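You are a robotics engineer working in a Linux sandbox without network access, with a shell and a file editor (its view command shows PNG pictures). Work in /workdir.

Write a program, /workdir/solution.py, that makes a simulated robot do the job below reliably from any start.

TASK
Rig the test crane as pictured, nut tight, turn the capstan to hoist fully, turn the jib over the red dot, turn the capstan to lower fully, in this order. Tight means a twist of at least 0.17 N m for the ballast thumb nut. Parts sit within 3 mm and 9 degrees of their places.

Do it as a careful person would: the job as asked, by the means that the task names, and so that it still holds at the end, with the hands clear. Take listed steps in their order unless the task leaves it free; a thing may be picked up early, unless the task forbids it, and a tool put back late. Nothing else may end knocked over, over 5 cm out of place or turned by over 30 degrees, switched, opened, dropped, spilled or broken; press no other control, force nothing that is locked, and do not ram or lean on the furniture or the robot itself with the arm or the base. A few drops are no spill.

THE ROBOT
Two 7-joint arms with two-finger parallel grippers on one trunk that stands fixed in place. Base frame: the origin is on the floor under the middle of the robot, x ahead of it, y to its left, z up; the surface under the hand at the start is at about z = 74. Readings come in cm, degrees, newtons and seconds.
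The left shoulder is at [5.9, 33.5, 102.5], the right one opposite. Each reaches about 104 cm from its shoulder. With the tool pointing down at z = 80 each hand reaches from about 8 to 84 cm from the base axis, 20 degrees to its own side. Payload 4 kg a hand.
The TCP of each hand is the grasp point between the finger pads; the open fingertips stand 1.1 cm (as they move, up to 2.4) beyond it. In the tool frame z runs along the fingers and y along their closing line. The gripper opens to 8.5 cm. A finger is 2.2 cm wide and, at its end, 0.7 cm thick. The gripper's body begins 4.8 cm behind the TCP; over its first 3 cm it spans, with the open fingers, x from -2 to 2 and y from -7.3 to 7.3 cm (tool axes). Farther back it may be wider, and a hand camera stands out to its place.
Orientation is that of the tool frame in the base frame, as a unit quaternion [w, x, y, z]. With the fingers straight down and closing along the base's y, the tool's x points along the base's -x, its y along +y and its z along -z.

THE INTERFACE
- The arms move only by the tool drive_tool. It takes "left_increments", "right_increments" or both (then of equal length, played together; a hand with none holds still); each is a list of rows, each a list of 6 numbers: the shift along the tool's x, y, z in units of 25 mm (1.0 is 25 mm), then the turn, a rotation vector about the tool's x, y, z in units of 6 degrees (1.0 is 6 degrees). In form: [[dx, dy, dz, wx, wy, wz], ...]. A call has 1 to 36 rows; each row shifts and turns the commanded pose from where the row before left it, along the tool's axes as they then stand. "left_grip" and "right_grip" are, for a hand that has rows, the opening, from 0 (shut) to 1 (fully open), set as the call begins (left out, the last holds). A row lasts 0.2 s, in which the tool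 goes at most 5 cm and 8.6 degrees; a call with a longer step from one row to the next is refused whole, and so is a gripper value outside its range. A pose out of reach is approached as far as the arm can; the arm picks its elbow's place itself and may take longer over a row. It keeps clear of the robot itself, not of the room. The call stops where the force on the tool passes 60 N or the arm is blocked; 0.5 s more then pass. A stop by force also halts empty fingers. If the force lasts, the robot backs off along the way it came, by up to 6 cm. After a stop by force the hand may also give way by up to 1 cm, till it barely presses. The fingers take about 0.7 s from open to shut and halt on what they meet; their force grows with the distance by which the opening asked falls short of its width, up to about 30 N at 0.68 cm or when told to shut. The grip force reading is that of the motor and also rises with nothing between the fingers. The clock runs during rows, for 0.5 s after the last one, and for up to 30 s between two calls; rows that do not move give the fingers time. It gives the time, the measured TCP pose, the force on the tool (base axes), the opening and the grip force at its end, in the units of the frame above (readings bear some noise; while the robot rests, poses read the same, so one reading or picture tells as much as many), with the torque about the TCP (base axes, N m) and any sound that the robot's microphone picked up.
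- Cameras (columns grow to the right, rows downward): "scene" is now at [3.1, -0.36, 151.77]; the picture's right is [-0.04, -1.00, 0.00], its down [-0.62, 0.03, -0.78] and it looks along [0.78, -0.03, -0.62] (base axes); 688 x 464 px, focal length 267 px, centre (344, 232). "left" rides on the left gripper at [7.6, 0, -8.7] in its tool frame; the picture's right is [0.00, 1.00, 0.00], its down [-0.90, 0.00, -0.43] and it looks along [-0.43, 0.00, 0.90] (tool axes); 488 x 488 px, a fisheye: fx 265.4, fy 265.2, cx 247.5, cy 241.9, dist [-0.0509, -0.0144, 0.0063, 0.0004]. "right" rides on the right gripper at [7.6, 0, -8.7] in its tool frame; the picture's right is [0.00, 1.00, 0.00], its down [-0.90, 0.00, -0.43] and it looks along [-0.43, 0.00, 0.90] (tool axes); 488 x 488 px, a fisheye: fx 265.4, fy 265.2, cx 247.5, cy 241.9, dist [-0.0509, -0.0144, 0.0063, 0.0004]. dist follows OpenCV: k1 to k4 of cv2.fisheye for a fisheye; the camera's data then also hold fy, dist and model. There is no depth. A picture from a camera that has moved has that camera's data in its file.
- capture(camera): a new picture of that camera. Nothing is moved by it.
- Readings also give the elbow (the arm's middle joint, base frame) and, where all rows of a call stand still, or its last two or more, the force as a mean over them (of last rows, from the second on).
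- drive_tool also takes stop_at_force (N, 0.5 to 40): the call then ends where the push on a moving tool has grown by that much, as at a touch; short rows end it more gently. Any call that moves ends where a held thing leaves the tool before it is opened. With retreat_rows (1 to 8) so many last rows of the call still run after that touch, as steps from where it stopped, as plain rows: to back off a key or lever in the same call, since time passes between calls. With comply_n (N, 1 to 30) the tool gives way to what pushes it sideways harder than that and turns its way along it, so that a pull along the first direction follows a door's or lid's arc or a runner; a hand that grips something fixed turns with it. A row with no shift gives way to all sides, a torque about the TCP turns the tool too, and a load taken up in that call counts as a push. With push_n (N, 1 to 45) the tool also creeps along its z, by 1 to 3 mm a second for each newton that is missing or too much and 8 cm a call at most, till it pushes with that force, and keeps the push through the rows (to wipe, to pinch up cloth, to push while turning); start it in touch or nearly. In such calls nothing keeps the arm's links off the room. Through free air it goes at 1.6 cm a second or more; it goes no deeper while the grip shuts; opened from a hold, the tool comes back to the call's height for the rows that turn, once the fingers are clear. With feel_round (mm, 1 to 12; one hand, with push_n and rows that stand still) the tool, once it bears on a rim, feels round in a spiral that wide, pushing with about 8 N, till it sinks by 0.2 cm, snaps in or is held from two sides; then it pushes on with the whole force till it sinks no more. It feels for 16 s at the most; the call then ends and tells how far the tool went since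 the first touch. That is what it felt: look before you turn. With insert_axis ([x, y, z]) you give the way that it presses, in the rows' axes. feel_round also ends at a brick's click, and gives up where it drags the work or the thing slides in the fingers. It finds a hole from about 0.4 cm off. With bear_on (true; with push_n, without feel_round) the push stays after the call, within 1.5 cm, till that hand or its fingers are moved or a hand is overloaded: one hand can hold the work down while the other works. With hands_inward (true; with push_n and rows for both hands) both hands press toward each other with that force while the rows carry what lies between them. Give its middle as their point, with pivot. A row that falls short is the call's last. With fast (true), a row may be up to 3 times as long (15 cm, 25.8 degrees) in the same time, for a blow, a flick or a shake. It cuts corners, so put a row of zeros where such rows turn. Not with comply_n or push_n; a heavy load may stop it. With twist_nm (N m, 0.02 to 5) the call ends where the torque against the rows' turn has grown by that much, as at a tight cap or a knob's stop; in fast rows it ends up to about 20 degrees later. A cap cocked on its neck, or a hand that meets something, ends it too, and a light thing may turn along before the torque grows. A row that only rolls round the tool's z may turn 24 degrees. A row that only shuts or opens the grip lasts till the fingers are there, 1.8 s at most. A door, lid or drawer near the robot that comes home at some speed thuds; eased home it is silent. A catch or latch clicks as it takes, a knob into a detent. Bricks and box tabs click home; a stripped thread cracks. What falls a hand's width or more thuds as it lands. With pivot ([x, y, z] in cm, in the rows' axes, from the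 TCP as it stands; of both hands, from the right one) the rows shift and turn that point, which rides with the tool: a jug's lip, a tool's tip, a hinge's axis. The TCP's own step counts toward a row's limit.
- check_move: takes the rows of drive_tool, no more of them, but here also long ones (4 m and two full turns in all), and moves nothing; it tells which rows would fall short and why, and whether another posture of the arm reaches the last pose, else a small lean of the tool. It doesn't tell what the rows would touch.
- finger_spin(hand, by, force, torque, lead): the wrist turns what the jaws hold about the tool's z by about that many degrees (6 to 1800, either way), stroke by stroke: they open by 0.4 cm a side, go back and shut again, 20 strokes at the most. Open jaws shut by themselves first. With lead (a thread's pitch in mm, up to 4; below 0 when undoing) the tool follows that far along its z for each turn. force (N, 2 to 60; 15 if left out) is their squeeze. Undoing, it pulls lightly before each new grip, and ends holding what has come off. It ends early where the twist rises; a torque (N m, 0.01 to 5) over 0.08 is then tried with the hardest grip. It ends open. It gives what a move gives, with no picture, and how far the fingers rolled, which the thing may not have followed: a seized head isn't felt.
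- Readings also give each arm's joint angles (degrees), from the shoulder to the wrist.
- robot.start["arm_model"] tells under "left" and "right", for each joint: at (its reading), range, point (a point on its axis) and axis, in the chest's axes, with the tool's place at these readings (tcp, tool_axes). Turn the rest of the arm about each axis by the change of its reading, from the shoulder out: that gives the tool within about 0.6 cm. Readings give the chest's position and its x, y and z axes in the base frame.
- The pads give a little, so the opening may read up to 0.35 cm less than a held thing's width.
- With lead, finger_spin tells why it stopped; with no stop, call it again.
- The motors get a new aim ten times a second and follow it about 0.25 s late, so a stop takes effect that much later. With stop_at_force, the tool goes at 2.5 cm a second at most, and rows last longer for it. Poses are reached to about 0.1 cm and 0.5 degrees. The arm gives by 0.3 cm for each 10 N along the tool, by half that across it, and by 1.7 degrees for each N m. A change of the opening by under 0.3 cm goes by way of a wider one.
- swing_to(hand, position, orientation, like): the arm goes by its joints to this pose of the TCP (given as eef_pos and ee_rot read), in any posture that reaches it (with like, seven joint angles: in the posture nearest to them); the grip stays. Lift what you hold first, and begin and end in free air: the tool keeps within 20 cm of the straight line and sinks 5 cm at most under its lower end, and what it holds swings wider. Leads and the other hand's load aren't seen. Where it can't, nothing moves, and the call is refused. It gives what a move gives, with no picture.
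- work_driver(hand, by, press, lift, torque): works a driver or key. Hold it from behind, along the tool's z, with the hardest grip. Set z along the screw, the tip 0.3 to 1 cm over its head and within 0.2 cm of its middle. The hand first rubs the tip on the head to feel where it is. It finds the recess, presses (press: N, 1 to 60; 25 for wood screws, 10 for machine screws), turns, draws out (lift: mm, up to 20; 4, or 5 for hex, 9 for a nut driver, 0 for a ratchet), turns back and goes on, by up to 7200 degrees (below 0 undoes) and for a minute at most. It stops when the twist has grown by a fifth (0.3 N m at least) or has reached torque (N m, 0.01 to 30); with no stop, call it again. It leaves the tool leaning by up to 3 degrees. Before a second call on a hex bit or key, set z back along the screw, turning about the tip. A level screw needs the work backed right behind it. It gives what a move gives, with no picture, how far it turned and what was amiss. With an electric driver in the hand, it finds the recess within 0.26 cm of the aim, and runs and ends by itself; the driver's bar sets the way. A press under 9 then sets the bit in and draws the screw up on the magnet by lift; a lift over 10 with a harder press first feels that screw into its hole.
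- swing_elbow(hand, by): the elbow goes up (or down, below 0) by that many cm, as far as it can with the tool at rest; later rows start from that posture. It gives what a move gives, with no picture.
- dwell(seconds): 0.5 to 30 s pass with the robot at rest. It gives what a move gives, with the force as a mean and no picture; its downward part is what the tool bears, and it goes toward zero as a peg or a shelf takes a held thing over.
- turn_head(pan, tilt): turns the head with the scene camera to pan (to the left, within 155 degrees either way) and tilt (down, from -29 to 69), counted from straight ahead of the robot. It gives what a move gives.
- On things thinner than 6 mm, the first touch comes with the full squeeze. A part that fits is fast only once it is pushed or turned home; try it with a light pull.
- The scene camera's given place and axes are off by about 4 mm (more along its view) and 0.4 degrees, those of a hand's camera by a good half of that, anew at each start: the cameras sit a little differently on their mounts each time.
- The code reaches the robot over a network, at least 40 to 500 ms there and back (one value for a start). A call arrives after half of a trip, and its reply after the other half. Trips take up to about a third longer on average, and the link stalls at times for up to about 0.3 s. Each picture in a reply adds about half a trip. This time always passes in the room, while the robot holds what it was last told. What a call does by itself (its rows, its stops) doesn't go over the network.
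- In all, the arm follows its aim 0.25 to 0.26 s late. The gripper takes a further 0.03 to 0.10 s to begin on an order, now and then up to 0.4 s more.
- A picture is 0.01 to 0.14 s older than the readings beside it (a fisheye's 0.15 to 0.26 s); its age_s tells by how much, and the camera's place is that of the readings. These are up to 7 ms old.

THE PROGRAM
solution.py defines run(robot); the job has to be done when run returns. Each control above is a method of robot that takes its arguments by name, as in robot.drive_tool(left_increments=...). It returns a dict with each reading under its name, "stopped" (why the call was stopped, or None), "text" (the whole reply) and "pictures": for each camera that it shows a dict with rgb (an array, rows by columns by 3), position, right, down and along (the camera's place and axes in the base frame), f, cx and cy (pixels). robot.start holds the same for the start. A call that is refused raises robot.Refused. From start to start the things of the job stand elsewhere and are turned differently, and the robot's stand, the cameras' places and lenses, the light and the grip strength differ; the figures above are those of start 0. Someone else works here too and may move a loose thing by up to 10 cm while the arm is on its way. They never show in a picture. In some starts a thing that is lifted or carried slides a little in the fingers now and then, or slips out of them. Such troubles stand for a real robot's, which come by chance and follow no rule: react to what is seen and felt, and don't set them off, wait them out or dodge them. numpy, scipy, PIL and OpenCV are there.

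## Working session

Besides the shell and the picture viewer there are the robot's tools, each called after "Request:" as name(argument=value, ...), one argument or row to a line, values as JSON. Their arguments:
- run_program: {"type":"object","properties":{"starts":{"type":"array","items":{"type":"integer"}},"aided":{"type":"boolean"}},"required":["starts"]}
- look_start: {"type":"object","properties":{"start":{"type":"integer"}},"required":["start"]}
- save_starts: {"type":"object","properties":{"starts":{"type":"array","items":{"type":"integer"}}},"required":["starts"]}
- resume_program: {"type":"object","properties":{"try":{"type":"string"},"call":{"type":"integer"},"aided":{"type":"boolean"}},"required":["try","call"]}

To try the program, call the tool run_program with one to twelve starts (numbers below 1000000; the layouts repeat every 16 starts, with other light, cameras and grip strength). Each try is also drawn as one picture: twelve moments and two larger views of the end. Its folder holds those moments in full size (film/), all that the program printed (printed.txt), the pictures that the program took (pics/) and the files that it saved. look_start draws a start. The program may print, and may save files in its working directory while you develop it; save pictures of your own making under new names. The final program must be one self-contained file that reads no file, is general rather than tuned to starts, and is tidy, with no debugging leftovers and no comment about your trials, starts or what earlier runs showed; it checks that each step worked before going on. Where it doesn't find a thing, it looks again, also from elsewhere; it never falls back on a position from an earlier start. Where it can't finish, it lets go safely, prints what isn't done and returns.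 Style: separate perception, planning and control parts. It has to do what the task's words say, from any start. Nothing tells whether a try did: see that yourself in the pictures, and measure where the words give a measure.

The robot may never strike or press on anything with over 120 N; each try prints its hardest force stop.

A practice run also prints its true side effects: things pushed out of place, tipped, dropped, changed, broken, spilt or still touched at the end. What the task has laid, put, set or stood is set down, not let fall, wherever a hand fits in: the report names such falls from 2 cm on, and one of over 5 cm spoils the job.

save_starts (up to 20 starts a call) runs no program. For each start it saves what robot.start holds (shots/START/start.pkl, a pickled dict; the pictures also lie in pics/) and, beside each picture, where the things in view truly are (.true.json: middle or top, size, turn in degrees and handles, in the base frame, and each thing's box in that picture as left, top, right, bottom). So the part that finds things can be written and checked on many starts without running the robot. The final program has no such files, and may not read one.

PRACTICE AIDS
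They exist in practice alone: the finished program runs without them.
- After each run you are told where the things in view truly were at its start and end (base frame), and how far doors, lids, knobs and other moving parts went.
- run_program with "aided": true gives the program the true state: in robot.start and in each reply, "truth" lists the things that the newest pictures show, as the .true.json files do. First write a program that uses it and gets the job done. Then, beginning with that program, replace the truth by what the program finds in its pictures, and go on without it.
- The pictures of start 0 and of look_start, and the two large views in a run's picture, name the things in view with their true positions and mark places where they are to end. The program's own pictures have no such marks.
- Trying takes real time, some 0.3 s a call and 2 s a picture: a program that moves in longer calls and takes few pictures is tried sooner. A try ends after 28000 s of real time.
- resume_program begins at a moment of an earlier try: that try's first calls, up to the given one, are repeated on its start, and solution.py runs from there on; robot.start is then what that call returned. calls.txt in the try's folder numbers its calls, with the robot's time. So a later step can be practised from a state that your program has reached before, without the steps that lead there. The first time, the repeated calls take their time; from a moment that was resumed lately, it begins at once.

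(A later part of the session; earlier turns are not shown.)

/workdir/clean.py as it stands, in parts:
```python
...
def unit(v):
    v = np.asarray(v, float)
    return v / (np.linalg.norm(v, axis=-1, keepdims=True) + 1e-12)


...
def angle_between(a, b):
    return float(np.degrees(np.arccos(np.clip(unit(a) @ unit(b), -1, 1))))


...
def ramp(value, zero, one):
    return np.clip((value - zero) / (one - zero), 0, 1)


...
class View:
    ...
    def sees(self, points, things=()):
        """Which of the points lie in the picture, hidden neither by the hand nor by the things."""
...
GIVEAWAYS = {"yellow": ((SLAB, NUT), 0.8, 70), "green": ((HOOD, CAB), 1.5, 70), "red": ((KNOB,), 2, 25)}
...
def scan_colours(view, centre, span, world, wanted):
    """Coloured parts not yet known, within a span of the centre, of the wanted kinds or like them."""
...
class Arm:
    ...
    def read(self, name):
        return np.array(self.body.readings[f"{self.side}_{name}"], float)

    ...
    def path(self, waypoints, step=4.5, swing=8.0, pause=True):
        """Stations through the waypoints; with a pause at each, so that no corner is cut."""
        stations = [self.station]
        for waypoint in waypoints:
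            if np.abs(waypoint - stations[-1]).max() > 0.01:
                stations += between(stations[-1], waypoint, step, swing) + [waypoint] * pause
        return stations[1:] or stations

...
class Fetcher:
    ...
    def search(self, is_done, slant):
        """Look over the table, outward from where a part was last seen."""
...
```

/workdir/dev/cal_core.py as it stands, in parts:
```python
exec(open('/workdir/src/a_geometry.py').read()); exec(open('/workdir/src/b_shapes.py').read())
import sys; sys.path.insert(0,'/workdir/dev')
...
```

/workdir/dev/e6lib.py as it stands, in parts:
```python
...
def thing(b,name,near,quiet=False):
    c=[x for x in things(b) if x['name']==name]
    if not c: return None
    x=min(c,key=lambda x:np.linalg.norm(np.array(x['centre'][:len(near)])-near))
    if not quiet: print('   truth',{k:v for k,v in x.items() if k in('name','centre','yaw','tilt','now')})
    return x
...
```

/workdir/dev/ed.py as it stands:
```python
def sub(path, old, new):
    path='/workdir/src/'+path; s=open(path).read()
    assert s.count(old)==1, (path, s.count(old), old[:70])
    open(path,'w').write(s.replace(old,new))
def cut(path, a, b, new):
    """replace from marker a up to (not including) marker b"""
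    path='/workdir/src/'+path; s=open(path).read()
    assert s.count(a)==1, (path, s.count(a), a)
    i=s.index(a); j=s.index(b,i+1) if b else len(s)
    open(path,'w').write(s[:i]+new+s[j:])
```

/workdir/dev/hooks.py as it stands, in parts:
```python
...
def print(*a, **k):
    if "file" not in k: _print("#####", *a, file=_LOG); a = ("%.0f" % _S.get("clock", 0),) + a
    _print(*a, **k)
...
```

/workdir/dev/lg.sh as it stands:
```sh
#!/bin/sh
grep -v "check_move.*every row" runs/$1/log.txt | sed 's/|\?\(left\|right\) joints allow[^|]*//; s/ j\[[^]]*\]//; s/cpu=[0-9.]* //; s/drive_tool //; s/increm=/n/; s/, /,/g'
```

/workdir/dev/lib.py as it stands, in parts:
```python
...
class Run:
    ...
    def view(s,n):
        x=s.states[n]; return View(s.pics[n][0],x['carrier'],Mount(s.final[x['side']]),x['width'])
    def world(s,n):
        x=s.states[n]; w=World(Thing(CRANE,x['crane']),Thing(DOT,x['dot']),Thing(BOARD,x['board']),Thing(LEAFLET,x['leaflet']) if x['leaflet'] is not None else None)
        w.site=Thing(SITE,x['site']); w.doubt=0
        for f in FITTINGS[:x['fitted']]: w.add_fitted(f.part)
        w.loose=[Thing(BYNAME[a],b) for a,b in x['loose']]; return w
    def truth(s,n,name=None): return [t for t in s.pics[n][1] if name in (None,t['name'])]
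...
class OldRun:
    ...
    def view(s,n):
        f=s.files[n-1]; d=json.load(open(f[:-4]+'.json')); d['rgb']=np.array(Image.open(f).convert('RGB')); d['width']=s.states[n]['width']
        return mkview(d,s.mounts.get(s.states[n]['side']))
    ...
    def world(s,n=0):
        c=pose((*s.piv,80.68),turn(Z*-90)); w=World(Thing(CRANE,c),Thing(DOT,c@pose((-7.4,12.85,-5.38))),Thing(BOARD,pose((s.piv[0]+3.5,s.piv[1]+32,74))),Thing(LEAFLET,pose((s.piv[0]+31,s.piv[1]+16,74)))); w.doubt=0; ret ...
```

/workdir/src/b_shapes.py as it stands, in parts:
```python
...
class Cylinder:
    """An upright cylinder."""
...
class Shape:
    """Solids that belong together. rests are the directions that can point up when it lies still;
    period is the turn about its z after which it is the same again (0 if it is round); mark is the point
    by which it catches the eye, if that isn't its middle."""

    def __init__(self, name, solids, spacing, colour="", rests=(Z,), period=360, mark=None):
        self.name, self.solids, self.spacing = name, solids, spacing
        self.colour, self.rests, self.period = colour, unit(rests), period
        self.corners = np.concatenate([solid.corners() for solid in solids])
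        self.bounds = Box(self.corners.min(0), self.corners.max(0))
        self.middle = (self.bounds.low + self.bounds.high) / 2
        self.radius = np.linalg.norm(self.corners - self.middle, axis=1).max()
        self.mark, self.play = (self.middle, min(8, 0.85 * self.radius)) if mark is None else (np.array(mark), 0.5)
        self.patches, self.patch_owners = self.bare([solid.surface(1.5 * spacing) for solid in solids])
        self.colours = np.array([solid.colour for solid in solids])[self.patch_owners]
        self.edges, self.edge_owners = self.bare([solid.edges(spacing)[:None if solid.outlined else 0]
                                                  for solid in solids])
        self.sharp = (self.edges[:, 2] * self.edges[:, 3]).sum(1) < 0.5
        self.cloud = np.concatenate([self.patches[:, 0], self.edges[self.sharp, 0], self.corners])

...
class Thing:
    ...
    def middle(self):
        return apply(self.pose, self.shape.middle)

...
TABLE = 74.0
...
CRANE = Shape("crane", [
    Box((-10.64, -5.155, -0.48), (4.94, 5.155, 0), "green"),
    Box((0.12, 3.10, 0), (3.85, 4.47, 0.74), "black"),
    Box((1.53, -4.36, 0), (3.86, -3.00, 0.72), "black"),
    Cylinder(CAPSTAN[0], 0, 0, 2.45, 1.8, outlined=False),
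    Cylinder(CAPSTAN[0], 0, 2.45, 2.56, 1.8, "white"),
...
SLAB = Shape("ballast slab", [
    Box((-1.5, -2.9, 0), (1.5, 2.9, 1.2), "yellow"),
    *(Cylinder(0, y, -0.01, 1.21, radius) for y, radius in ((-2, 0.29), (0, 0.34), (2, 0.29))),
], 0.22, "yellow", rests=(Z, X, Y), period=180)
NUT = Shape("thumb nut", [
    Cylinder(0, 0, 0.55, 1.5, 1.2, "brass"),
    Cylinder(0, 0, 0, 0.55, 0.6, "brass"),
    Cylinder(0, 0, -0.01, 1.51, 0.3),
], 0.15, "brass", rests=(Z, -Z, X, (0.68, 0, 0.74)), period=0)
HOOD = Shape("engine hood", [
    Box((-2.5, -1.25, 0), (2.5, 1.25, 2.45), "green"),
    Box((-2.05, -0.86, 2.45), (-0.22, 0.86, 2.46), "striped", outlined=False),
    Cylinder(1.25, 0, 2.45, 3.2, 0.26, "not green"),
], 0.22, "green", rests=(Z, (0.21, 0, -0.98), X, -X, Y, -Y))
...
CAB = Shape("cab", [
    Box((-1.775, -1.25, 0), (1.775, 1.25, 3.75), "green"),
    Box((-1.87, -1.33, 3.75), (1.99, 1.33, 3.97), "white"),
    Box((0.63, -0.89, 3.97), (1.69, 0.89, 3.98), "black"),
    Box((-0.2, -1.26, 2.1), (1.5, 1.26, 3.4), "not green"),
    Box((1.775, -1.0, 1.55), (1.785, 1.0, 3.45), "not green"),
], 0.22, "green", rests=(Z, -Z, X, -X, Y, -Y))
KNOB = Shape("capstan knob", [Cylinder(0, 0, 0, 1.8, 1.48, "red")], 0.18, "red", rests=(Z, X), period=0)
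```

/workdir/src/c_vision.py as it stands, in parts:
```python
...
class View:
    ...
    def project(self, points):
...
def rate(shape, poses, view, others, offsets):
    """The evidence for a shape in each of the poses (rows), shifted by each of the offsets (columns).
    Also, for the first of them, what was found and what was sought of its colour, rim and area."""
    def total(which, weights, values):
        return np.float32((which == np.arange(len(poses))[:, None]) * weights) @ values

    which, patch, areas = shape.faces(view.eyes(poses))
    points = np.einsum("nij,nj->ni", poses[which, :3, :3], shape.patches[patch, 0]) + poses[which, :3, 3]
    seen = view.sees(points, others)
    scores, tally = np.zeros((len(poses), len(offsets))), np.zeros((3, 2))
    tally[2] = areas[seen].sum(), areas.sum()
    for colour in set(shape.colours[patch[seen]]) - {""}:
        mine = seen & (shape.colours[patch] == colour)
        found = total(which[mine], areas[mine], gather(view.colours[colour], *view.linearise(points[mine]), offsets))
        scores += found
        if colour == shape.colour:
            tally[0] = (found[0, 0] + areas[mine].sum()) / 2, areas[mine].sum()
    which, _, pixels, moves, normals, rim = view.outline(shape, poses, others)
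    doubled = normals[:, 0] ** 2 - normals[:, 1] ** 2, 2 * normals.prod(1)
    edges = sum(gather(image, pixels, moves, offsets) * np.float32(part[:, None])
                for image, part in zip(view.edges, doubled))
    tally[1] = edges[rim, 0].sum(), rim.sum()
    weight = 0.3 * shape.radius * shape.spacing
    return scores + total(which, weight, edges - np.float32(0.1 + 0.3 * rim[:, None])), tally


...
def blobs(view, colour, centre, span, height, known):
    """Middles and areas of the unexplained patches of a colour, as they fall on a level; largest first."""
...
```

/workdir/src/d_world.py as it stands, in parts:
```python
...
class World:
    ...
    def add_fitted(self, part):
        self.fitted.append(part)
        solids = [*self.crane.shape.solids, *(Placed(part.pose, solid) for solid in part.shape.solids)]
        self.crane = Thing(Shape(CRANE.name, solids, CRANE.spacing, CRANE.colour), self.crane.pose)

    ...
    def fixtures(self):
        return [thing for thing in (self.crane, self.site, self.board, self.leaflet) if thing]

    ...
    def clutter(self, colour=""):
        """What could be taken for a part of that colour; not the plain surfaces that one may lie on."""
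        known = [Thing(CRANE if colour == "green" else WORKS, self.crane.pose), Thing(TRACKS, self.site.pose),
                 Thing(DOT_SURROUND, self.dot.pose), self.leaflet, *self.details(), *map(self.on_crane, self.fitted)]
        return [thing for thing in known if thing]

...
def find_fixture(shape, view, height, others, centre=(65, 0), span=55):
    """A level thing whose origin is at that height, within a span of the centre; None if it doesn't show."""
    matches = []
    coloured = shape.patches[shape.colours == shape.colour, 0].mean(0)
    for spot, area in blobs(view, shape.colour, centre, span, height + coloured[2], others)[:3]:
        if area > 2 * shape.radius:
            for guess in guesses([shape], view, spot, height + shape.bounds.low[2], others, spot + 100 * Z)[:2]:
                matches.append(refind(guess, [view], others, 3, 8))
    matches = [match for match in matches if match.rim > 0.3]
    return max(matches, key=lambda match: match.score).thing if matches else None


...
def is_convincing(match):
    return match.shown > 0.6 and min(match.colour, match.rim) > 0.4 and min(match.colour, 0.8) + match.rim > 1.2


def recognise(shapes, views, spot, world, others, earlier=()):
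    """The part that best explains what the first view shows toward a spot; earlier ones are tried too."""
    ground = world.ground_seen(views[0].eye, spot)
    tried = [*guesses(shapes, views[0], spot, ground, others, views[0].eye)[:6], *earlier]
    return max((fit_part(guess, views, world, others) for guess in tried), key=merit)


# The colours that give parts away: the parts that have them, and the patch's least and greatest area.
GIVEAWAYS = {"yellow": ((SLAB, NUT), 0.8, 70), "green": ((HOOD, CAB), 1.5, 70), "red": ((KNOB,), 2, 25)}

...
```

```bash
cd /workdir; grep -h -B2 "set_down>feel" runs/014_*/log.txt | grep "travel\|feel" | sed 's/.*-> \[[^,]*,[^,]*, \([^,]*\),.*\(TOUCH\)\?.*/\1/' >/dev/null; python3 - <<'E'
import re,glob,numpy as np
out=[]
for f in sorted(glob.glob('/workdir/runs/014_*/log.txt')):
    if '101' in f: continue
    prev=None
    for l in open(f):
        m=re.search(r'-> (\[.*?\])',l)
        if m:
            z=eval(m[1])[2]
            if 'set_down>feel' in l: out.append(round(z-prev+2.5,2))
            prev=z
print(sorted(out))
E
cd dev; python3 - <<'E'
from ed import *
import re
p='/workdir/src/b_shapes.py'; s=open(p).read()
s=s.replace('''    """Solids that belong together. rests are the directions that can point up when it lies still;
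    period is the turn about its z after which it is the same again (0 if it is round); mark is the point
    by which it catches the eye, if that isn't its middle."""

    def __init__(self, name, solids, spacing, colour="", rests=(Z,), period=360, mark=None):''','''    """Solids that belong together. cues are the colours by which it is known; rests are the directions
    that can point up when it lies still; period is the turn about its z after which it is the same again
    (0 if it is round); mark is the point by which it catches the eye, if that isn't its middle."""

    def __init__(self, name, solids, spacing, *cues, rests=(Z,), period=360, mark=None):''')
s=s.replace("self.colour, self.rests, self.period = colour, unit(rests), period","self.cues, self.rests, self.period = cues, unit(rests), period")
s=s.replace('''], 0.22, "green", rests=(Z, -Z, X, -X, Y, -Y))''','''], 0.22, "green", "white", rests=(Z, -Z, X, -X, Y, -Y))''')
s=s.replace('''KNOB = Shape("capstan knob", [Cylinder(0, 0, 0, 1.8, 1.48, "red")], 0.18, "red", rests=(Z, X), period=0)''','''KNOB = Shape("capstan knob", [
    Cylinder(0, 0, 0, 1.45, 1.475, "red"),
    Cylinder(0, 0, 1.45, 1.8, 1.40, "red"),
], 0.18, "red", rests=(Z, X), period=0)''')
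open(p,'w').write(s)
sub('c_vision.py','''        if colour == shape.colour:
            tally[0] = (found''','''        if colour in shape.cues:
            tally[0] += (found''')
sub('d_world.py','CRANE.spacing, CRANE.colour)','CRANE.spacing, *CRANE.cues)')
sub('d_world.py','shape.colours == shape.colour,','shape.colours == shape.cues[0],')
sub('d_world.py','blobs(view, shape.colour,','blobs(view, shape.cues[0],')
sub('d_world.py','''GIVEAWAYS = {"yellow": ((SLAB, NUT), 0.8, 70), "green": ((HOOD, CAB), 1.5, 70), "red": ((KNOB,), 2, 25)}''','''GIVEAWAYS = {"yellow": ((SLAB, NUT), 0.8, 70), "green": ((HOOD, CAB), 1.5, 70), "red": ((KNOB,), 2, 25),
             "white": ((CAB,), 5, 16)}''')
E
cd ..; export OMP_NUM_THREADS=1 OPENBLAS_NUM_THREADS=1; cat > dev/tmp.py <<'E'
from lib import *
import os
k=int(sys.argv[1])
for d in sorted(glob.glob('runs/014_*'))[k::2]:
    r=Run(os.path.basename(d)); cnt=0; line=[]
    ns=[n for n,x in r.states.items() if 'search' in x['where']]
    ns=ns[:12]+ns[12:][::max(1,len(ns[12:])//8)][:8]
    for n in ns:
        v=r.view(n); w=r.world(n); w.loose=[p for p in w.loose if p.shape is not CAB]
        if r.states[n]['fitted']>=7: continue
        f=v.frame; c=f[:3,3]+f[:3,2]*(f[2,3]-75)/-f[2,2]
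        b=[(s,a) for s,a in blobs(v,'white',c,18,TABLE+1.5,w.clutter('white')+w.loose) if 3<a<25]
        t=r.truth(n,'crane cab')
        s=''
        for spot,a in b:
            true=bool(t) and np.linalg.norm(v.project(spot)-v.project(np.array(t[0]['centre'])+1.9*Z))<25
            s+=('T' if true else 'f')+'%.0f'%a
            if 5<a<16:
                m=recognise([CAB],[v],spot,w,w.fixtures()+w.loose); s+='(%s %.2f %.2f %.2f%s)'%('OK' if is_convincing(m) else 'no',m.colour,m.rim,m.shown,' e%.1f t%.0f'%(np.linalg.norm(m.thing.middle-t[0]['centre']),m.thing.tilt) if true else '')
        if s: line.append('%d:%s'%(n,s))
    print(d[-8:],len(ns),' '.join(line),flush=True)
E
(python3 dev/tmp.py 0 > /tmp/o0 & python3 dev/tmp.py 1 > /tmp/o1; wait); cat /tmp/o0 /tmp/o1
```

```text
[-0.41, -0.27, -0.18, -0.14, -0.12, -0.11, -0.1, -0.1, -0.08, -0.07, -0.07, -0.06, -0.06, -0.06, -0.05, -0.05, -0.04, -0.04, -0.03, -0.03, -0.03, -0.02, -0.01, 0.0, 0.0, 0.0, 0.0, 0.01, 0.02, 0.02, 0.02, 0.02, 0.02, 0.03, 0.03, 0.04, 0.05, 0.05, 0.05, 0.06, 0.06, 0.06, 0.07, 0.07, 0.07, 0.07, 0.08, 0.08, 0.08, 0.09, 0.09, 0.1, 0.11, 0.12, 0.12, 0.13, 0.14, 0.14, 0.14, 0.15, 0.16, 0.16, 0.17, 0.17, 0.18, 0.18, 0.21, 0.21, 0.22, 0.23, 0.25, 0.31, 0.31, 0.42, 0.5, 0.66, 1.07]
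start101 12 15:f24f5(no 0.34 0.15 1.00)f5(no 0.50 0.21 1.00)f5f4f3f3 16:f20f11(no 0.17 0.21 1.00)f5(no 0.35 0.17 1.00)T5(no 0.91 0.72 0.53 e0.2 t0)f4 17:f24f22T8(OK 0.95 0.73 0.83 e0.2 t0)f6(no 0.05 0.22 1.00)f5(no 0.04 0.14 1.00)f3f3 18:f12(no 0.05 0.32 1.00)f3 19:f19f10(no 0.04 0.18 1.00)f9(no 0.22 0.23 0.69) 20:f11(no 0.76 0.39 0.24)f10(no 0.00 0.00 0.00)f3 21:f13(no 0.15 0.24 0.38)f12(no 0.75 0.41 0.52) 305:f21f16(no 0.08 0.36 0.56)f7(no 0.25 0.17 0.20) 306:f19f11(no 0.12 0.36 0.03)f7(no 0.29 0.33 0.20)f5(no 0.28 0.19 1.00)f4f4f3 307:f17f4f4 308:f25f12(no 0.37 0.44 1.00)f9(no 0.00 0.78 0.03)f4f4f3 309:f13(no 0.01 0.24 0.39)f12(no 0.07 0.45 1.00)f11(no 0.46 0.02 0.35)f6(no 0.27 0.58 0.24)T5(OK 0.97 0.78 0.73 e0.1 t0)f4f4f4f4f4
start103 12 15:f15(no 0.64 0.17 0.47)f11(no 0.05 0.22 1.00)T5f3f3 16:f17f4 17:f8(no 0.57 0.12 0.38)f7(no 0.43 0.43 1.00)f5(no 0.27 0.13 1.00)f4 18:f16f5T5f3 45:f7(no 0.04 0.66 1.00)f5(no 0.48 0.35 1.00)f4 46:f23f8(no 0.33 0.31 0.46)f3 47:f13(no 0.34 0.03 0.00)f6(no 0.00 0.18 0.76)f6(no 0.00 -0.51 0.00)f4 48:f9(no 0.00 0.89 0.00)f7(no 0.08 0.22 0.60)f5(no 0.77 0.64 0.10)f5f4f4 49:f8(no 0.33 0.09 1.00)f8(no 0.14 0.14 0.33)f6(no 0.35 0.10 1.00)f6(no 0.04 0.17 1.00)f4f4f3 95:f23T12(OK 0.68 0.78 1.00 e0.1 t0)f8(no 0.03 0.17 0.75)f7(no 0.19 0.32 1.00)f4 96:f19T11(OK 0.88 0.94 1.00 e0.2 t5)f7(no 0.28 0.10 0.72) 97:f15(no 0.35 0.14 1.00)T9(OK 0.86 0.73 0.89 e0.1 t0)f8(no 0.54 0.20 0.29)f8(no 0.05 0.77 0.02)
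start105 20 15:f18f7(no 0.39 0.34 0.41)f4f4T3f3 16:f16f8(no 0.11 0.30 1.00)f5(no 0.15 0.24 1.00)f4f4f4f3 17:f21f14(no 0.04 0.68 0.79)f5(no 0.32 0.20 1.00)f4f3 18:f14(no 0.21 0.20 1.00)f14(no 0.05 0.37 1.00)f12(no 0.00 0.96 0.01)f7(no 0.04 0.19 1.00) 19:f7(no 0.60 0.04 0.42)f4f4f3 85:T11(OK 0.68 0.79 1.00 e0.1 t0)f11(no 0.43 0.27 1.00)f4 86:T12(OK 0.67 0.80 1.00 e0.0 t0)f10(no 0.41 0.27 1.00)f3 87:T11(OK 0.76 0.79 1.00 e0.1 t0)f5f3 88:f10(no 0.05 0.29 1.00)f7(no 0.04 0.19 1.00)T5(no 0.72 0.80 0.41 e0.0 t0)f4f4 89:f23T11(OK 0.70 0.80 1.00 e0.1 t0) 90:f8(no 0.47 0.13 0.39)f5 91:f14(no 0.50 0.24 1.00)f9(no 0.00 0.00 0.00)f5(no 0.25 0.25 0.99) 92:f10(no 0.28 0.26 0.01)f6(no 0.08 0.18 0.48)f5f4f4 94:f15(no 0.00 0.29 0.33)f7(no 0.34 0.09 1.00)f4f4f4f4f4f4 96:f16f5f3 98:f15(no 0.40 0.48 1.00)f14(no 0.80 0.11 0.33)f6(no 0.42 0.23 0.21)f4f4f4f4f4 100:f13(no 0.05 0.23 0.61)f9(no 0.48 0.25 0.18)f8(no 0.45 0.86 0.00)f4 102:f25f11(no 0.55 0.11 1.00)f5 104:f19f18f5(no 0.07 0.44 1.00) 106:f13(no 0.78 0.30 0.46)f12(no 0.03 0.45 1.00)f11(no 0.05 0.31 1.00)f4f4f3f3
start108 12 15:f16(no 0.01 0.03 0.85)f15(no 0.58 0.53 0.71)T11(OK 0.88 0.92 1.00 e0.1 t1)f7(no 0.29 0.39 0.13)f5 16:f17f15(no 0.25 0.22 1.00)f13(no 0.04 0.08 1.00)f13(no 0.40 0.45 0.57)T12(OK 0.89 0.95 1.00 e0.1 t1)f7(no 0.96 0.38 0.16)f5(no 0.02 0.34 0.99) 17:f16(OK 0.93 0.77 1.00)f5(no 0.30 0.34 1.00)f5 18:T13(OK 0.92 0.72 1.00 e0.1 t0)f13(no 0.07 0.88 0.03)f5(no 0.08 0.48 0.17)f4 19:f15(no 0.05 0.30 1.00)T13(OK 0.99 0.79 1.00 e0.0 t0)f12(no 0.08 0.72 0.03)f4f4f3 20:f18f7(no 0.35 0.15 1.00)f7(no 0.53 0.32 1.00)f4 41:f22f18f9(no 0.06 0.57 1.00)T5f3 42:f18f11(no 0.07 0.43 1.00)f6(no 0.83 0.39 0.79)f3 66:f4 67:f20f14(no 0.81 0.20 1.00)f11(no 0.06 0.50 1.00)f4f4 68:f5(no 0.06 0.39 1.00)f5(no 0.59 -0.01 1.00)f5f5f4 69:f18f15(no 0.75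 0.42 0.55)f7(no 0.20 0.26 0.99)f6(no 0.05 0.27 1.00)f3
start110 6 15:f19T13(OK 1.00 0.76 1.00 e0.1 t0)f12(no 0.60 0.38 0.64)f9(no 0.12 0.34 1.00)f6(no 0.18 0.43 0.11)f5(no 0.38 0.47 1.00)f4f4f4 16:f16(no 0.00 0.70 0.34)f14(no 0.32 0.23 1.00)T13(OK 0.97 0.76 1.00 e0.1 t0)f9(no 0.25 0.15 1.00)f9(no 0.61 0.29 0.69)f4f4f3 17:f20T14(OK 0.95 0.74 1.00 e0.1 t0)f6(no 0.13 0.59 0.25)f6(no 0.36 0.10 1.00) 18:T14(OK 0.95 0.83 1.00 e0.1 t0)f13(no 0.67 0.58 0.03)f6(no -0.00 0.38 0.35)f5f5f4f3f3 19:T18f12(no 0.60 0.33 0.52)f5(no 0.18 0.23 1.00)f5f4f4f3f3 20:f19f6(no 0.04 0.36 1.00)
_start98 20 15:f14(no 0.65 0.28 0.31)f5 16:f17f10(no 0.06 0.18 0.80)f9(no 0.28 0.16 1.00)f7(no 0.03 0.32 1.00)f5f3 17:f21f12(no 0.72 0.32 0.40)f5(no 0.29 0.34 1.00)f4 18:f18f12(no 0.43 0.39 0.38)f9(no 0.04 0.16 1.00)f7(no 0.04 0.26 1.00)f6(no 0.43 0.40 1.00)f4f3 19:f15(no 0.56 0.31 0.19)f8(no 0.45 0.09 0.64)f5 83:T12(OK 0.86 0.81 1.00 e0.0 t0)f6(no 0.01 0.59 0.03)f3 87:T12(OK 0.84 0.81 1.00 e0.1 t0)f7(no 0.35 0.64 0.04) 91:T12(OK 0.87 0.82 1.00 e0.0 t0)f6(no 0.34 0.66 0.03)f4 95:T12(OK 0.86 0.81 1.00 e0.1 t0)f6(no 0.31 0.62 0.02) 99:T12(OK 0.85 0.81 1.00 e0.0 t0)f6(no 0.51 0.63 0.02)f3 103:T12(OK 0.86 0.81 1.00 e0.0 t0)f6(no 0.48 0.62 0.02) 107:T12(OK 0.86 0.82 1.00 e0.0 t0)f9(no 0.37 0.33 0.49)f6(no 0.32 0.69 0.03) 111:T12(OK 0.86 0.81 1.00 e0.0 t0)f7(no 0.07 0.98 0.00) 119:f14(no 0.13 0.13 0.39)T12(OK 0.86 0.81 1.00 e0.1 t0)f6(no -0.00 0.56 0.03) 127:f14(no 0.33 0.32 0.58)T12(OK 0.87 0.83 1.00 e0.0 t0)f6(no 0.03 0.66 0.04)f4 137:T12(OK 0.85 0.82 1.00 e0.1 t0)f7(no -0.00 0.99 0.01)f6(no 0.05 0.21 1.00)f4 145:T12(OK 0.86 0.81 1.00 e0.1 t0)f11(no 0.39 0.33 0.55)f6(no 0.33 0.59 0.02)f4 153:T12(OK 0.86 0.81 1.00 e0.0 t0)f6(no -0.00 0.79 0.03) 161:T12(OK 0.87 0.82 1.00 e0.0 t0)f6(no 0.18 0.61 0.03) 169:T12(OK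 0.85 0.82 1.00 e0.0 t0)f7(no 0.19 0.16 0.37)f6(no 0.57 0.70 0.01)f4
start102 9 15:f16(no 0.76 0.30 0.22)T12(OK 0.77 0.75 1.00 e0.1 t0)f11(no 0.04 0.37 1.00)f9(no 0.01 0.29 0.86)f7(no 0.03 0.42 1.00)f5(no 0.66 0.23 1.00)f5f4 16:T12(OK 0.71 0.74 1.00 e0.1 t0)f10(no 0.84 0.11 0.41)f9(no 0.10 0.35 1.00)f3f3 17:f14(no 0.72 0.32 0.39)f14(no 0.05 0.42 1.00)f7(no 0.08 0.17 0.43)f5f5f4f4f3 18:f22f16f14(no 0.51 0.43 0.36)f4f3f3 19:f23T12(OK 0.77 0.76 1.00 e0.1 t0)f11(no 0.78 0.12 0.25)f4f3 20:f9(no 0.20 0.84 0.01)f4f4f4 43:f15(no 0.33 0.52 0.96)f15(no 0.52 0.34 0.52)f5(no 0.47 0.88 0.02) 44:f20f11(no 0.00 0.80 0.01)f5f4f4f4f3 45:f16f9(no 0.06 0.45 1.00)f9(no 0.03 -0.02 0.25)f7(no 0.00 0.74 0.00)f5f3
start104 20 15:f19f16(no 0.27 0.40 0.39)f4 16:f17f14(no 0.14 0.70 0.27)f10(no 0.53 0.32 0.47)f6(no 0.97 0.56 0.10)f4 17:f21f15(no 0.43 0.06 1.00)f8(no 0.80 0.18 1.00)f5f4f3 18:f13(no 0.04 0.20 1.00)f13(no 0.43 0.02 0.99)f11(no 0.74 0.64 0.02)f6(no 0.47 0.43 0.42)f3 19:f22f10(no 0.00 0.04 0.30)f5f5 20:f18f7(no 0.04 0.44 0.99)f5(no 0.05 0.40 1.00)f5(no 0.17 0.41 1.00)f3f3 88:f15(no 0.24 0.12 1.00)T12(OK 0.79 0.82 1.00 e0.0 t0)f7(no 0.26 0.11 1.00)f6(no 0.19 0.86 0.07)f4 91:f18f14(no 0.31 0.25 0.28)f13(no 0.85 0.64 0.36)T12(OK 0.74 0.77 1.00 e0.0 t0)f3 92:f14(no 0.31 0.12 0.99)T11(OK 0.89 0.94 1.00 e0.0 t0)f10(no 0.74 0.37 0.36)f4f4 93:f12(no 0.49 0.45 0.42)f8(no 0.45 0.18 1.00) 94:T12(OK 0.75 0.84 1.00 e0.0 t0)f7(no 0.03 0.21 1.00)f5 95:f4f4 96:f15(no 0.02 0.79 0.13)f13(no 0.59 0.29 1.00)f6(no 0.20 0.87 0.07) 101:f4f4 106:T12(OK 0.78 0.84 1.00 e0.1 t0)f7(no 0.03 0.20 1.00)f4 111:f16(no 0.04 0.86 0.15)f13(no 0.06 0.37 1.00)f7(no 0.01 0.83 0.05)f4 116:f24f20T12(OK 0.71 0.77 1.00 e0.1 t0)f11(no 0.36 0.39 1.00)f5f4f3 121:f18f4f3 126:f21f9(no 0.04 0.24 0.78)f7(no 0.03 0.41 1.00)f7(no 0.04 0.39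 1.00)f3 131:f9(no 0.26 0.21 1.00)f9(no 0.35 0.78 0.03)f7(no 0.31 0.04 1.00)f7(no 0.48 0.46 0.55)f4f3f3
start106 20 15:f15(no 0.50 0.34 1.00)f15(no 0.82 0.34 0.42)f10(no 0.35 0.20 1.00)f4f3 16:f14(no 0.27 0.29 0.45)f9(no 0.03 0.48 1.00)f8(no 0.04 0.17 1.00)f4f4f4 17:f19f14(no 0.36 0.13 0.45)f8(no 0.05 0.32 1.00)f7(no 0.04 0.25 1.00)f6(no 0.44 0.34 0.75)f6(no 0.83 -0.01 0.15)f5f4f3f3f3 18:f20f8(no 0.05 0.27 1.00)f5(no 0.25 0.47 1.00)f5f4f3 19:f17f16(no 0.00 0.00 0.00)T12(OK 0.87 0.80 1.00 e0.1 t0)f11(no 0.02 0.79 1.00)f10(no 0.05 0.25 1.00)f3 20:f14(no 0.03 0.49 1.00)f11(no 0.32 0.19 0.93)T10(OK 0.80 0.79 1.00 e0.1 t1)f6(no 0.09 0.28 0.42)f4 21:T11(OK 0.75 0.75 1.00 e0.1 t0)f8(no 0.05 0.24 1.00)f5f5f3 22:f24f19f9(no 0.05 0.33 1.00)f7(no 0.04 0.28 1.00)f6(no 0.30 0.46 1.00)f6(no 0.30 0.46 1.00)f6(no 0.05 0.33 1.00)f4f4f3f3 23:f17f13(no 0.73 0.28 0.54)T12(OK 0.88 0.77 1.00 e0.1 t0)f9(no 0.19 0.15 0.53)f9(no 0.04 0.23 1.00)f5f4f4f4 24:f15(no 0.46 0.36 0.75)f14(no 0.15 0.21 1.00)f11(no 0.04 0.22 1.00)f8(no 0.15 0.47 0.13)f6(no 0.49 0.28 0.76)f6(no 0.29 0.27 0.29)f6(no 0.16 0.04 0.31)f4 25:f20f17f16(no 0.05 0.34 1.00)f9(no 0.46 0.25 1.00)f4 26:f16(no 0.80 0.70 0.04)f13(no 0.40 0.60 0.72)f7(no 0.12 0.60 0.35) 27:f23f10(no 0.03 0.29 1.00)f4 249:T11(OK 0.67 0.77 1.00 e0.0 t0)f6(no 0.07 0.44 1.00)f5 569:f9(no 0.49 0.28 0.31)f6(no 0.16 0.45 0.44)f5f3 729:f20f19f17f14(no 0.16 0.27 1.00)f13(no 0.04 0.27 1.00)f4f4f4 887:f17f12(no 0.04 0.37 1.00)f8(no 0.18 0.25 1.00)f5(no 0.29 0.15 0.92)f4f4f3 1047:f24f21f5(no 0.00 0.57 0.01)f3 1207:f6(no 0.11 -0.03 0.39)f6(no 0.05 0.37 1.00)f6(no 0.71 0.35 0.33)f4f4f3
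start109 20 15:f21f14(no 0.22 0.20 1.00)f4f3f3 16:f19f15(no 0.62 0.22 0.35)f12(no 0.17 0.20 1.00)f8(no 0.07 0.42 1.00)T6(no 0.95 0.90 0.33 e0.1 t0)f3 17:f14(no 0.53 0.30 1.00)T10(OK 0.95 0.80 0.81 e0.1 t0)f6(no 0.11 0.66 0.07)f4f4f4f3f3 18:f21f9(no 0.51 0.16 0.55)f7(no 0.10 0.27 0.93)f6(no 0.32 0.14 1.00)f6(no 0.31 0.11 1.00)f6(no 0.39 0.42 1.00)f4 19:f18f4 20:f14(no 0.65 0.45 0.20)T12(OK 0.94 0.80 1.00 e0.0 t0)f8(no 0.28 0.39 0.25)f5f4f3 21:f10(no 0.01 0.49 0.27)f8(no 0.52 0.36 0.41)f4f3 22:f11(no 0.67 -0.02 0.30)f8(no 0.43 0.27 1.00)f3 46:T13(OK 0.97 0.69 1.00 e0.1 t0)f6(no 0.04 0.58 1.00)f5f4f3 47:f23f7(no 0.23 0.44 0.43)f3 48:f6(no 0.09 0.14 0.77)f4 49:f9(no 0.17 0.30 1.00)f6(no 0.19 0.28 0.23)f6(no 0.28 0.51 0.01)f4f3 50:T13(OK 0.92 0.70 1.00 e0.1 t0)f10(no 0.50 0.16 0.32)f7(no 0.40 0.36 0.98)f6(no 0.10 0.39 0.51)f5(no 0.00 0.67 0.00)f4f4f3f3f3 51:f17f11(no 0.98 0.71 0.49)f6(no 0.03 0.45 1.00)f5(no 0.38 0.22 0.99)f5f3 52:f16(no 0.56 0.40 0.59)f3f3 53:f7(no 0.05 0.25 0.29)f5(no 0.03 0.38 0.93) 54:f16T14(OK 0.88 0.70 1.00 e0.1 t0)f7(no 0.24 0.11 1.00)f4 55:f14(no 0.31 0.20 0.77)T12(OK 0.90 0.92 1.00 e0.2 t8)f6(no 0.41 0.31 0.95)f4 56:f16f10(no 0.00 0.00 0.00) 57:f20f18f7(no 0.79 0.79 0.25)f6(no 0.02 0.59 1.00)f5f5f4
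start111 20 15:f15(no 0.64 0.26 0.33)T12(OK 0.73 0.75 1.00 e0.1 t0)f7(no 0.03 0.37 1.00)f7(no 0.02 0.24 1.00)f6(no 0.32 0.04 1.00)f5(no 0.37 0.18 0.13)f4f4f4 16:f15(no -0.00 0.77 0.29)T12(OK 0.80 0.74 1.00 e0.1 t0)f6(no 0.33 0.19 0.84)f6(no 0.28 0.19 0.60)f6(no 0.14 0.05 0.33)f5(no 0.33 0.47 0.11) 17:f19T12(OK 0.78 0.92 1.00 e0.2 t3)f6(no 0.14 0.45 1.00)f6(no 0.19 0.15 1.00)f5(no 0.14 0.56 0.12)f5(no 0.19 0.16 1.00)f5f4f3 18:f15(no 0.53 0.71 0.07)f8(no 0.05 0.19 1.00)f7(OK 0.79 0.48 0.78)f6(no 0.03 0.24 1.00)f6(no 0.04 0.22 1.00)f4f4f4f4 19:T12(no 0.59 0.58 0.49 e0.7 t11)f8(no 0.72 0.41 0.95)f7(no 0.04 0.17 1.00)f4f3f3 20:f19f17f11(no 0.03 0.39 0.98)f6(no 0.25 0.38 1.00)f6(no 0.48 0.50 1.00)f5 21:f19T14(OK 0.76 0.75 1.00 e0.1 t0)f6(OK 0.86 0.74 1.00)f5 22:f18f16f11(no 0.00 0.66 0.00)T10(OK 0.53 0.75 0.90 e0.0 t0)f8(OK 0.74 0.57 1.00) 23:f14(no 0.03 0.47 1.00)f12(no 0.05 0.64 1.00)f6(no 0.43 0.22 1.00)f4 24:f7(no 0.69 0.23 0.30)f7(no 0.41 0.09 0.33)f7(no 0.03 0.39 0.98)f5(no 0.10 0.50 0.35) 25:f19f16T13(OK 0.86 0.79 1.00 e0.1 t0)f5 26:f16f14(no 0.05 0.16 1.00)T13(OK 0.70 0.77 1.00 e0.1 t0)f7(no 0.04 0.15 1.00)f7(no 0.43 0.19 1.00)f6(OK 0.72 0.56 0.94)f4f4f4f3 27:f11(no 0.64 0.15 0.32)f7(no 0.04 0.53 1.00)f4 102:f10(no 0.09 0.99 0.01)f9(no 0.09 0.84 0.02)f4 117:T10(OK 0.64 0.63 0.61 e0.4 t1)f8(no 0.05 0.30 1.00)f8(no 0.05 0.22 1.00)f7(no 0.05 0.17 1.00)f4f4 132:f12(no 0.37 0.61 0.11)T5(OK 0.82 0.81 0.67 e0.1 t0)f4f4 149:f15(no 0.75 0.11 0.19)f8(no 0.15 0.20 1.00)f5f5 164:T14(OK 0.66 0.77 1.00 e0.0 t0)f11(no 0.37 0.45 0.29)f3 179:f12(no 0.76 0.15 0.35)f5(no 0.22 0.40 1.00)f5f4f4f3 194:f22f5f4f4
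_start99 4 15:f14(no 0.30 0.04 0.74)f14(no 0.44 0.22 0.55)f6(no 0.31 0.24 1.00)f5 16:f12(no 0.49 0.50 0.63)f10(no 0.04 0.28 1.00)f4f4f4f3 17:f19f11(no 0.08 0.43 0.81)f5 18:f16(no 0.05 0.24 1.00)f11(no 0.07 0.98 0.00)T11(OK 0.96 0.88 1.00 e0.1 t0)f4
```

```bash
cd /workdir; export OMP_NUM_THREADS=1 OPENBLAS_NUM_THREADS=1; cat > dev/tmp.py <<'E'
from lib import *
import os
k=int(sys.argv[1]); del GIVEAWAYS['white']
for d in sorted(glob.glob('runs/014_*'))[k::2]:
    r=Run(os.path.basename(d)); line=[]
    ns=[]
    for n,x in r.states.items():
        t=r.truth(n,'crane cab')
        if 'search' in x['where'] and t and x['fitted']<7:
            p=r.pics[n][0]; d_=np.array(t[0]['centre'])-p['position']
            if angle_between(d_,Z*-1)<50 and 120<geo.project(p,t[0]['centre'])[0]<370 and geo.project(p,t[0]['centre'])[1]<330: ns.append(n)
    for n in ns[:14]:
        v=r.view(n); w=r.world(n); w.loose=[p for p in w.loose if p.shape is not CAB]
        t=r.truth(n,'crane cab')[0]; c=np.array(t['centre'])
        f=[p for p in scan_colours(v,c,6,w,[CAB]) if p.shape is CAB]
        line.append('%d:%s/%.0f'%(n,'Y%.1f'%np.linalg.norm(f[0].middle-c) if f else '-',angle_between(v.eye-c,Z)))
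    print(d[-8:],len(ns),' '.join(line),flush=True)
E
(python3 dev/tmp.py 0 > /tmp/o0 & python3 dev/tmp.py 1 > /tmp/o1; wait); cat /tmp/o0 /tmp/o1; sh dev/lg.sh 014_start111 | grep "#####\|cab" | awk '/Now fitting the cab/{p=1} p' | head -14 | cut -c1-200
```

```text
start101 3 17:Y0.2/41 305:-/49 309:Y0.1/43
start103 9 15:Y0.0/2 16:Y0.1/7 17:Y0.1/31 18:Y0.1/24 45:-/39 49:Y0.0/33 95:-/26 96:-/9 97:Y0.1/28
start105 9 15:-/42 16:-/42 17:Y0.2/37 85:-/27 86:-/37 87:-/19 88:-/33 89:-/19 90:-/25
start108 8 15:-/1 16:-/5 17:Y0.1/21 18:Y0.1/25 19:Y0.0/27 20:-/35 41:-/43 42:-/42
start110 4 15:Y0.1/25 16:Y0.1/30 18:Y0.1/38 20:-/36
_start98 24 17:Y0.1/24 83:Y0.0/28 87:Y0.1/29 91:Y0.0/29 95:Y0.1/28 99:Y0.0/28 103:Y0.0/28 107:Y0.0/29 111:Y0.0/28 115:Y0.0/29 119:Y0.1/28 123:Y0.1/29 127:Y0.0/29 131:Y0.1/29
start102 3 16:-/26 19:Y0.1/29 20:-/34
start104 29 15:-/40 16:-/40 17:Y0.1/38 20:Y0.1/17 88:Y0.0/26 91:-/27 92:-/7 93:-/15 94:Y0.0/27 96:-/44 97:Y0.1/27 99:-/44 100:Y0.1/27 102:-/44
start106 290 15:Y0.1/26 16:Y0.1/22 17:-/41 19:Y0.1/22 20:-/12 21:Y0.1/21 90:-/27 94:-/27 95:-/17 96:-/11 97:-/38 98:-/38 99:Y0.1/39 121:-/27
start109 8 17:Y0.1/38 20:Y0.0/32 46:Y0.1/19 49:-/41 50:Y0.1/22 51:-/32 54:-/18 55:-/15
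start111 54 15:-/20 16:-/15 17:-/4 18:-/38 19:-/36 20:Y0.1/26 21:-/26 22:-/39 23:Y0.1/23 24:-/25 30:-/37 108:Y0.1/29 109:-/20 111:-/25
_start99 4 15:Y0.1/30 16:Y0.1/28 17:-/36 18:Y0.1/23
##### Now fitting the cab.
   * recognise cab [59.76,22.82,76.58] yaw 86.6 tilt 0.1 ERR [0.16,0.12,-0.02] tyaw 86.0 ttilt 0 score 32.5 col 0.69 rim 0.79 shown 1.00
   * scan_colours cab [59.76,22.82,76.58] yaw 86.6 tilt 0.1 ERR [0.16,0.12,-0.02] tyaw 86.0 ttilt 0
   * recognise cab [59.66,22.85,76.64] yaw 86.6 tilt 0.1 ERR [0.06,0.15,0.04] tyaw 86.0 ttilt 0 score 39.2 col 0.30 rim 0.77 shown 1.00
##### Setback: the cab isn't where it was seen.
   * recognise cab [55.96,-3.74,77.24] yaw 110.3 tilt 90.0 ERR [-3.64,-26.44,0.64] tyaw 86.0 ttilt 0 score 1.3 col 0.29 rim 0.49 shown 0.40
##### Not done: fitting the cab and all after it,since the cab is nowhere to be seen.
##### calls 903 pics 210 cpu 160
```

```bash
cd /workdir; export OMP_NUM_THREADS=1 OPENBLAS_NUM_THREADS=1; cat > dev/tmp.py <<'E'
from lib import *
import os
k=int(sys.argv[1]); res={}
def variants(rgb):
    image = cv2.GaussianBlur(rgb.astype(np.float32), (0, 0), 0.6) + 2
    light=image.mean(2); pallor=image.min(2)/image.max(2)
    around = cv2.medianBlur(light.clip(0, 255).astype(np.uint8), 41) + np.float32(2)
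    wide = cv2.medianBlur(light.clip(0, 255).astype(np.uint8), 101) + np.float32(2)
    least=image.min(2); la=cv2.medianBlur(least.clip(0, 255).astype(np.uint8), 101) + np.float32(2)
    er=lambda a: cv2.morphologyEx(a.astype(np.float32),cv2.MORPH_OPEN,np.ones((5,5)))
    return {'a':er(ramp(pallor,0.6,0.75)*ramp(light/around,1.0,1.25))*2-1,
            'b':er(ramp(pallor,0.6,0.75)*ramp(light/wide,1.0,1.25))*2-1,
            'c':er(ramp(pallor,0.6,0.75)*ramp(least/la,1.15,1.45))*2-1,
            'd':er(ramp(pallor,0.6,0.75)*ramp(least/la,1.15,1.45)*ramp(light,100,140))*2-1}
for d in sorted(glob.glob('runs/014_*'))[k::2]:
    r=Run(os.path.basename(d))
    ns=[n for n,x in r.states.items() if 'search' in x['where'] and x['fitted']<7]
    ns=ns[:12]+ns[12:][::max(1,len(ns[12:])//6)][:6]
    for n in ns:
        v=r.view(n); w=r.world(n); w.loose=[p for p in w.loose if p.shape is not CAB]
        f=v.frame; c=f[:3,3]+f[:3,2]*(f[2,3]-75)/-f[2,2]; t=r.truth(n,'crane cab')
        if t:
            top=np.array(t[0]['centre'])+1.9*Z
            vis=t[0]['tilt']<20 and np.abs(top[:2]-c[:2]).max()<14 and v.sees(top+np.array([[0,0,.2],[2,0,.2],[-2,0,.2],[0,2,.2],[0,-2,.2]]),w.fixtures()).all()
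        for name,e in variants(r.pics[n][0]['rgb']).items():
            v.colours['x']=e; R=res.setdefault(name,[0,0,0,0,[]]); R[0]+=1
            b=[(s,a) for s,a in blobs(v,'x',c,16,TABLE+1.5,w.clutter('white')+w.loose) if 5<a<18]
            tr=[a for s,a in b if t and np.linalg.norm(v.project(s)-v.project(top))<25]
            R[1]+=len(b)-len(tr)
            if t and vis:
                R[2]+=1; R[3]+=bool(tr)
                if not tr: R[4].append((d[-3:],n))
for k_,v in res.items(): print(k_,'views,false,visible,found',v)
E
(python3 dev/tmp.py 0 > /tmp/o0 & python3 dev/tmp.py 1 > /tmp/o1; wait); cat /tmp/o0 /tmp/o1
```

```text
a views,false,visible,found [78, 35, 26, 26, []]
b views,false,visible,found [78, 48, 26, 26, []]
c views,false,visible,found [78, 42, 26, 26, []]
d views,false,visible,found [78, 27, 26, 26, []]
a views,false,visible,found [85, 46, 18, 16, [('111', 17), ('111', 169)]]
b views,false,visible,found [85, 71, 18, 18, []]
c views,false,visible,found [85, 66, 18, 18, []]
d views,false,visible,found [85, 58, 18, 18, []]
```

```bash
cd /workdir; ls; wc -l src/*.py; cat build.sh; cat src/a_geometry.py
```

```text
build.sh
clean.py
dev
pics
runs
shots
solution.py
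src
start0
tab.py
   93 src/a_geometry.py
  324 src/b_shapes.py
  314 src/c_vision.py
  248 src/d_world.py
  343 src/e_plan.py
  280 src/f_control.py
  482 src/g_job.py
 2084 total
#!/bin/sh
cd /workdir
cat src/[a-g]_*.py > clean.py
if [ "$1" = dev ]; then cat clean.py dev/hooks.py > solution.py; else cp clean.py solution.py; fi
python dev/undef.py clean.py | grep -v "unused local"
import functools
import itertools
from dataclasses import dataclass, replace

import cv2
import numpy as np
from scipy import ndimage
from scipy.spatial.transform import Rotation

# =============================================================================
# Geometry. Lengths are in cm, angles in degrees, poses are 4 x 4 matrices.
# =============================================================================

X, Y, Z = np.eye(3)


def unit(v):
    v = np.asarray(v, float)
    return v / (np.linalg.norm(v, axis=-1, keepdims=True) + 1e-12)


def wrap(angle, period=360.0):
    return (angle + period / 2) % period - period / 2


def turn(rotvec):
    return cv2.Rodrigues(np.radians(np.asarray(rotvec, float)))[0]


def rotvec_of(rotation):
    return Rotation.from_matrix(rotation[:3, :3]).as_rotvec(degrees=True)


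def angle_between(a, b):
    return float(np.degrees(np.arccos(np.clip(unit(a) @ unit(b), -1, 1))))


def swing_onto(a, b):
    """The rotation vector of the shortest turn that takes direction a to direction b."""
    axis = np.cross(a, b)
    if np.linalg.norm(axis) < 1e-9:
        axis = np.cross(a, X if abs(unit(a)[0]) < 0.9 else Y)
    return unit(axis) * angle_between(a, b)


def pose(position=(0, 0, 0), rotation=None):
    result = np.eye(4)
    result[:3, 3] = position
    if rotation is not None:
        result[:3, :3] = rotation
    return result


def inverse(frame):
    return pose(-frame[:3, :3].T @ frame[:3, 3], frame[:3, :3].T)


def apply(frame, points):
    return np.asarray(points, float) @ frame[:3, :3].T + frame[:3, 3]


def nudged(frame, change):
    """The frame shifted by change[:3] and turned about its origin by change[3:]."""
    return pose(frame[:3, 3] + change[:3], turn(change[3:]) @ frame[:3, :3])


def shifted(frame, offset):
    return pose(frame[:3, 3] + offset, frame[:3, :3])


def difference(frame, reference):
    """The change that nudges the reference into the frame."""
    return np.r_[frame[:3, 3] - reference[:3, 3], rotvec_of(frame[:3, :3] @ reference[:3, :3].T)]


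def heading(vector):
    return float(np.degrees(np.arctan2(vector[1], vector[0])))


def level_distance(a, b):
    return float(np.hypot(a[0] - b[0], a[1] - b[1]))


def steps(low, high, spacing):
    """Middles of equal pieces, each about as long as the spacing."""
    count = max(1, round(abs(high - low) / spacing))
    return low + (np.arange(count) + 0.5) * (high - low) / count


def ring(count):
    """Evenly spaced level directions."""
    angles = np.arange(count) * 2 * np.pi / count
    return np.stack([np.cos(angles), np.sin(angles), 0 * angles], -1)
```

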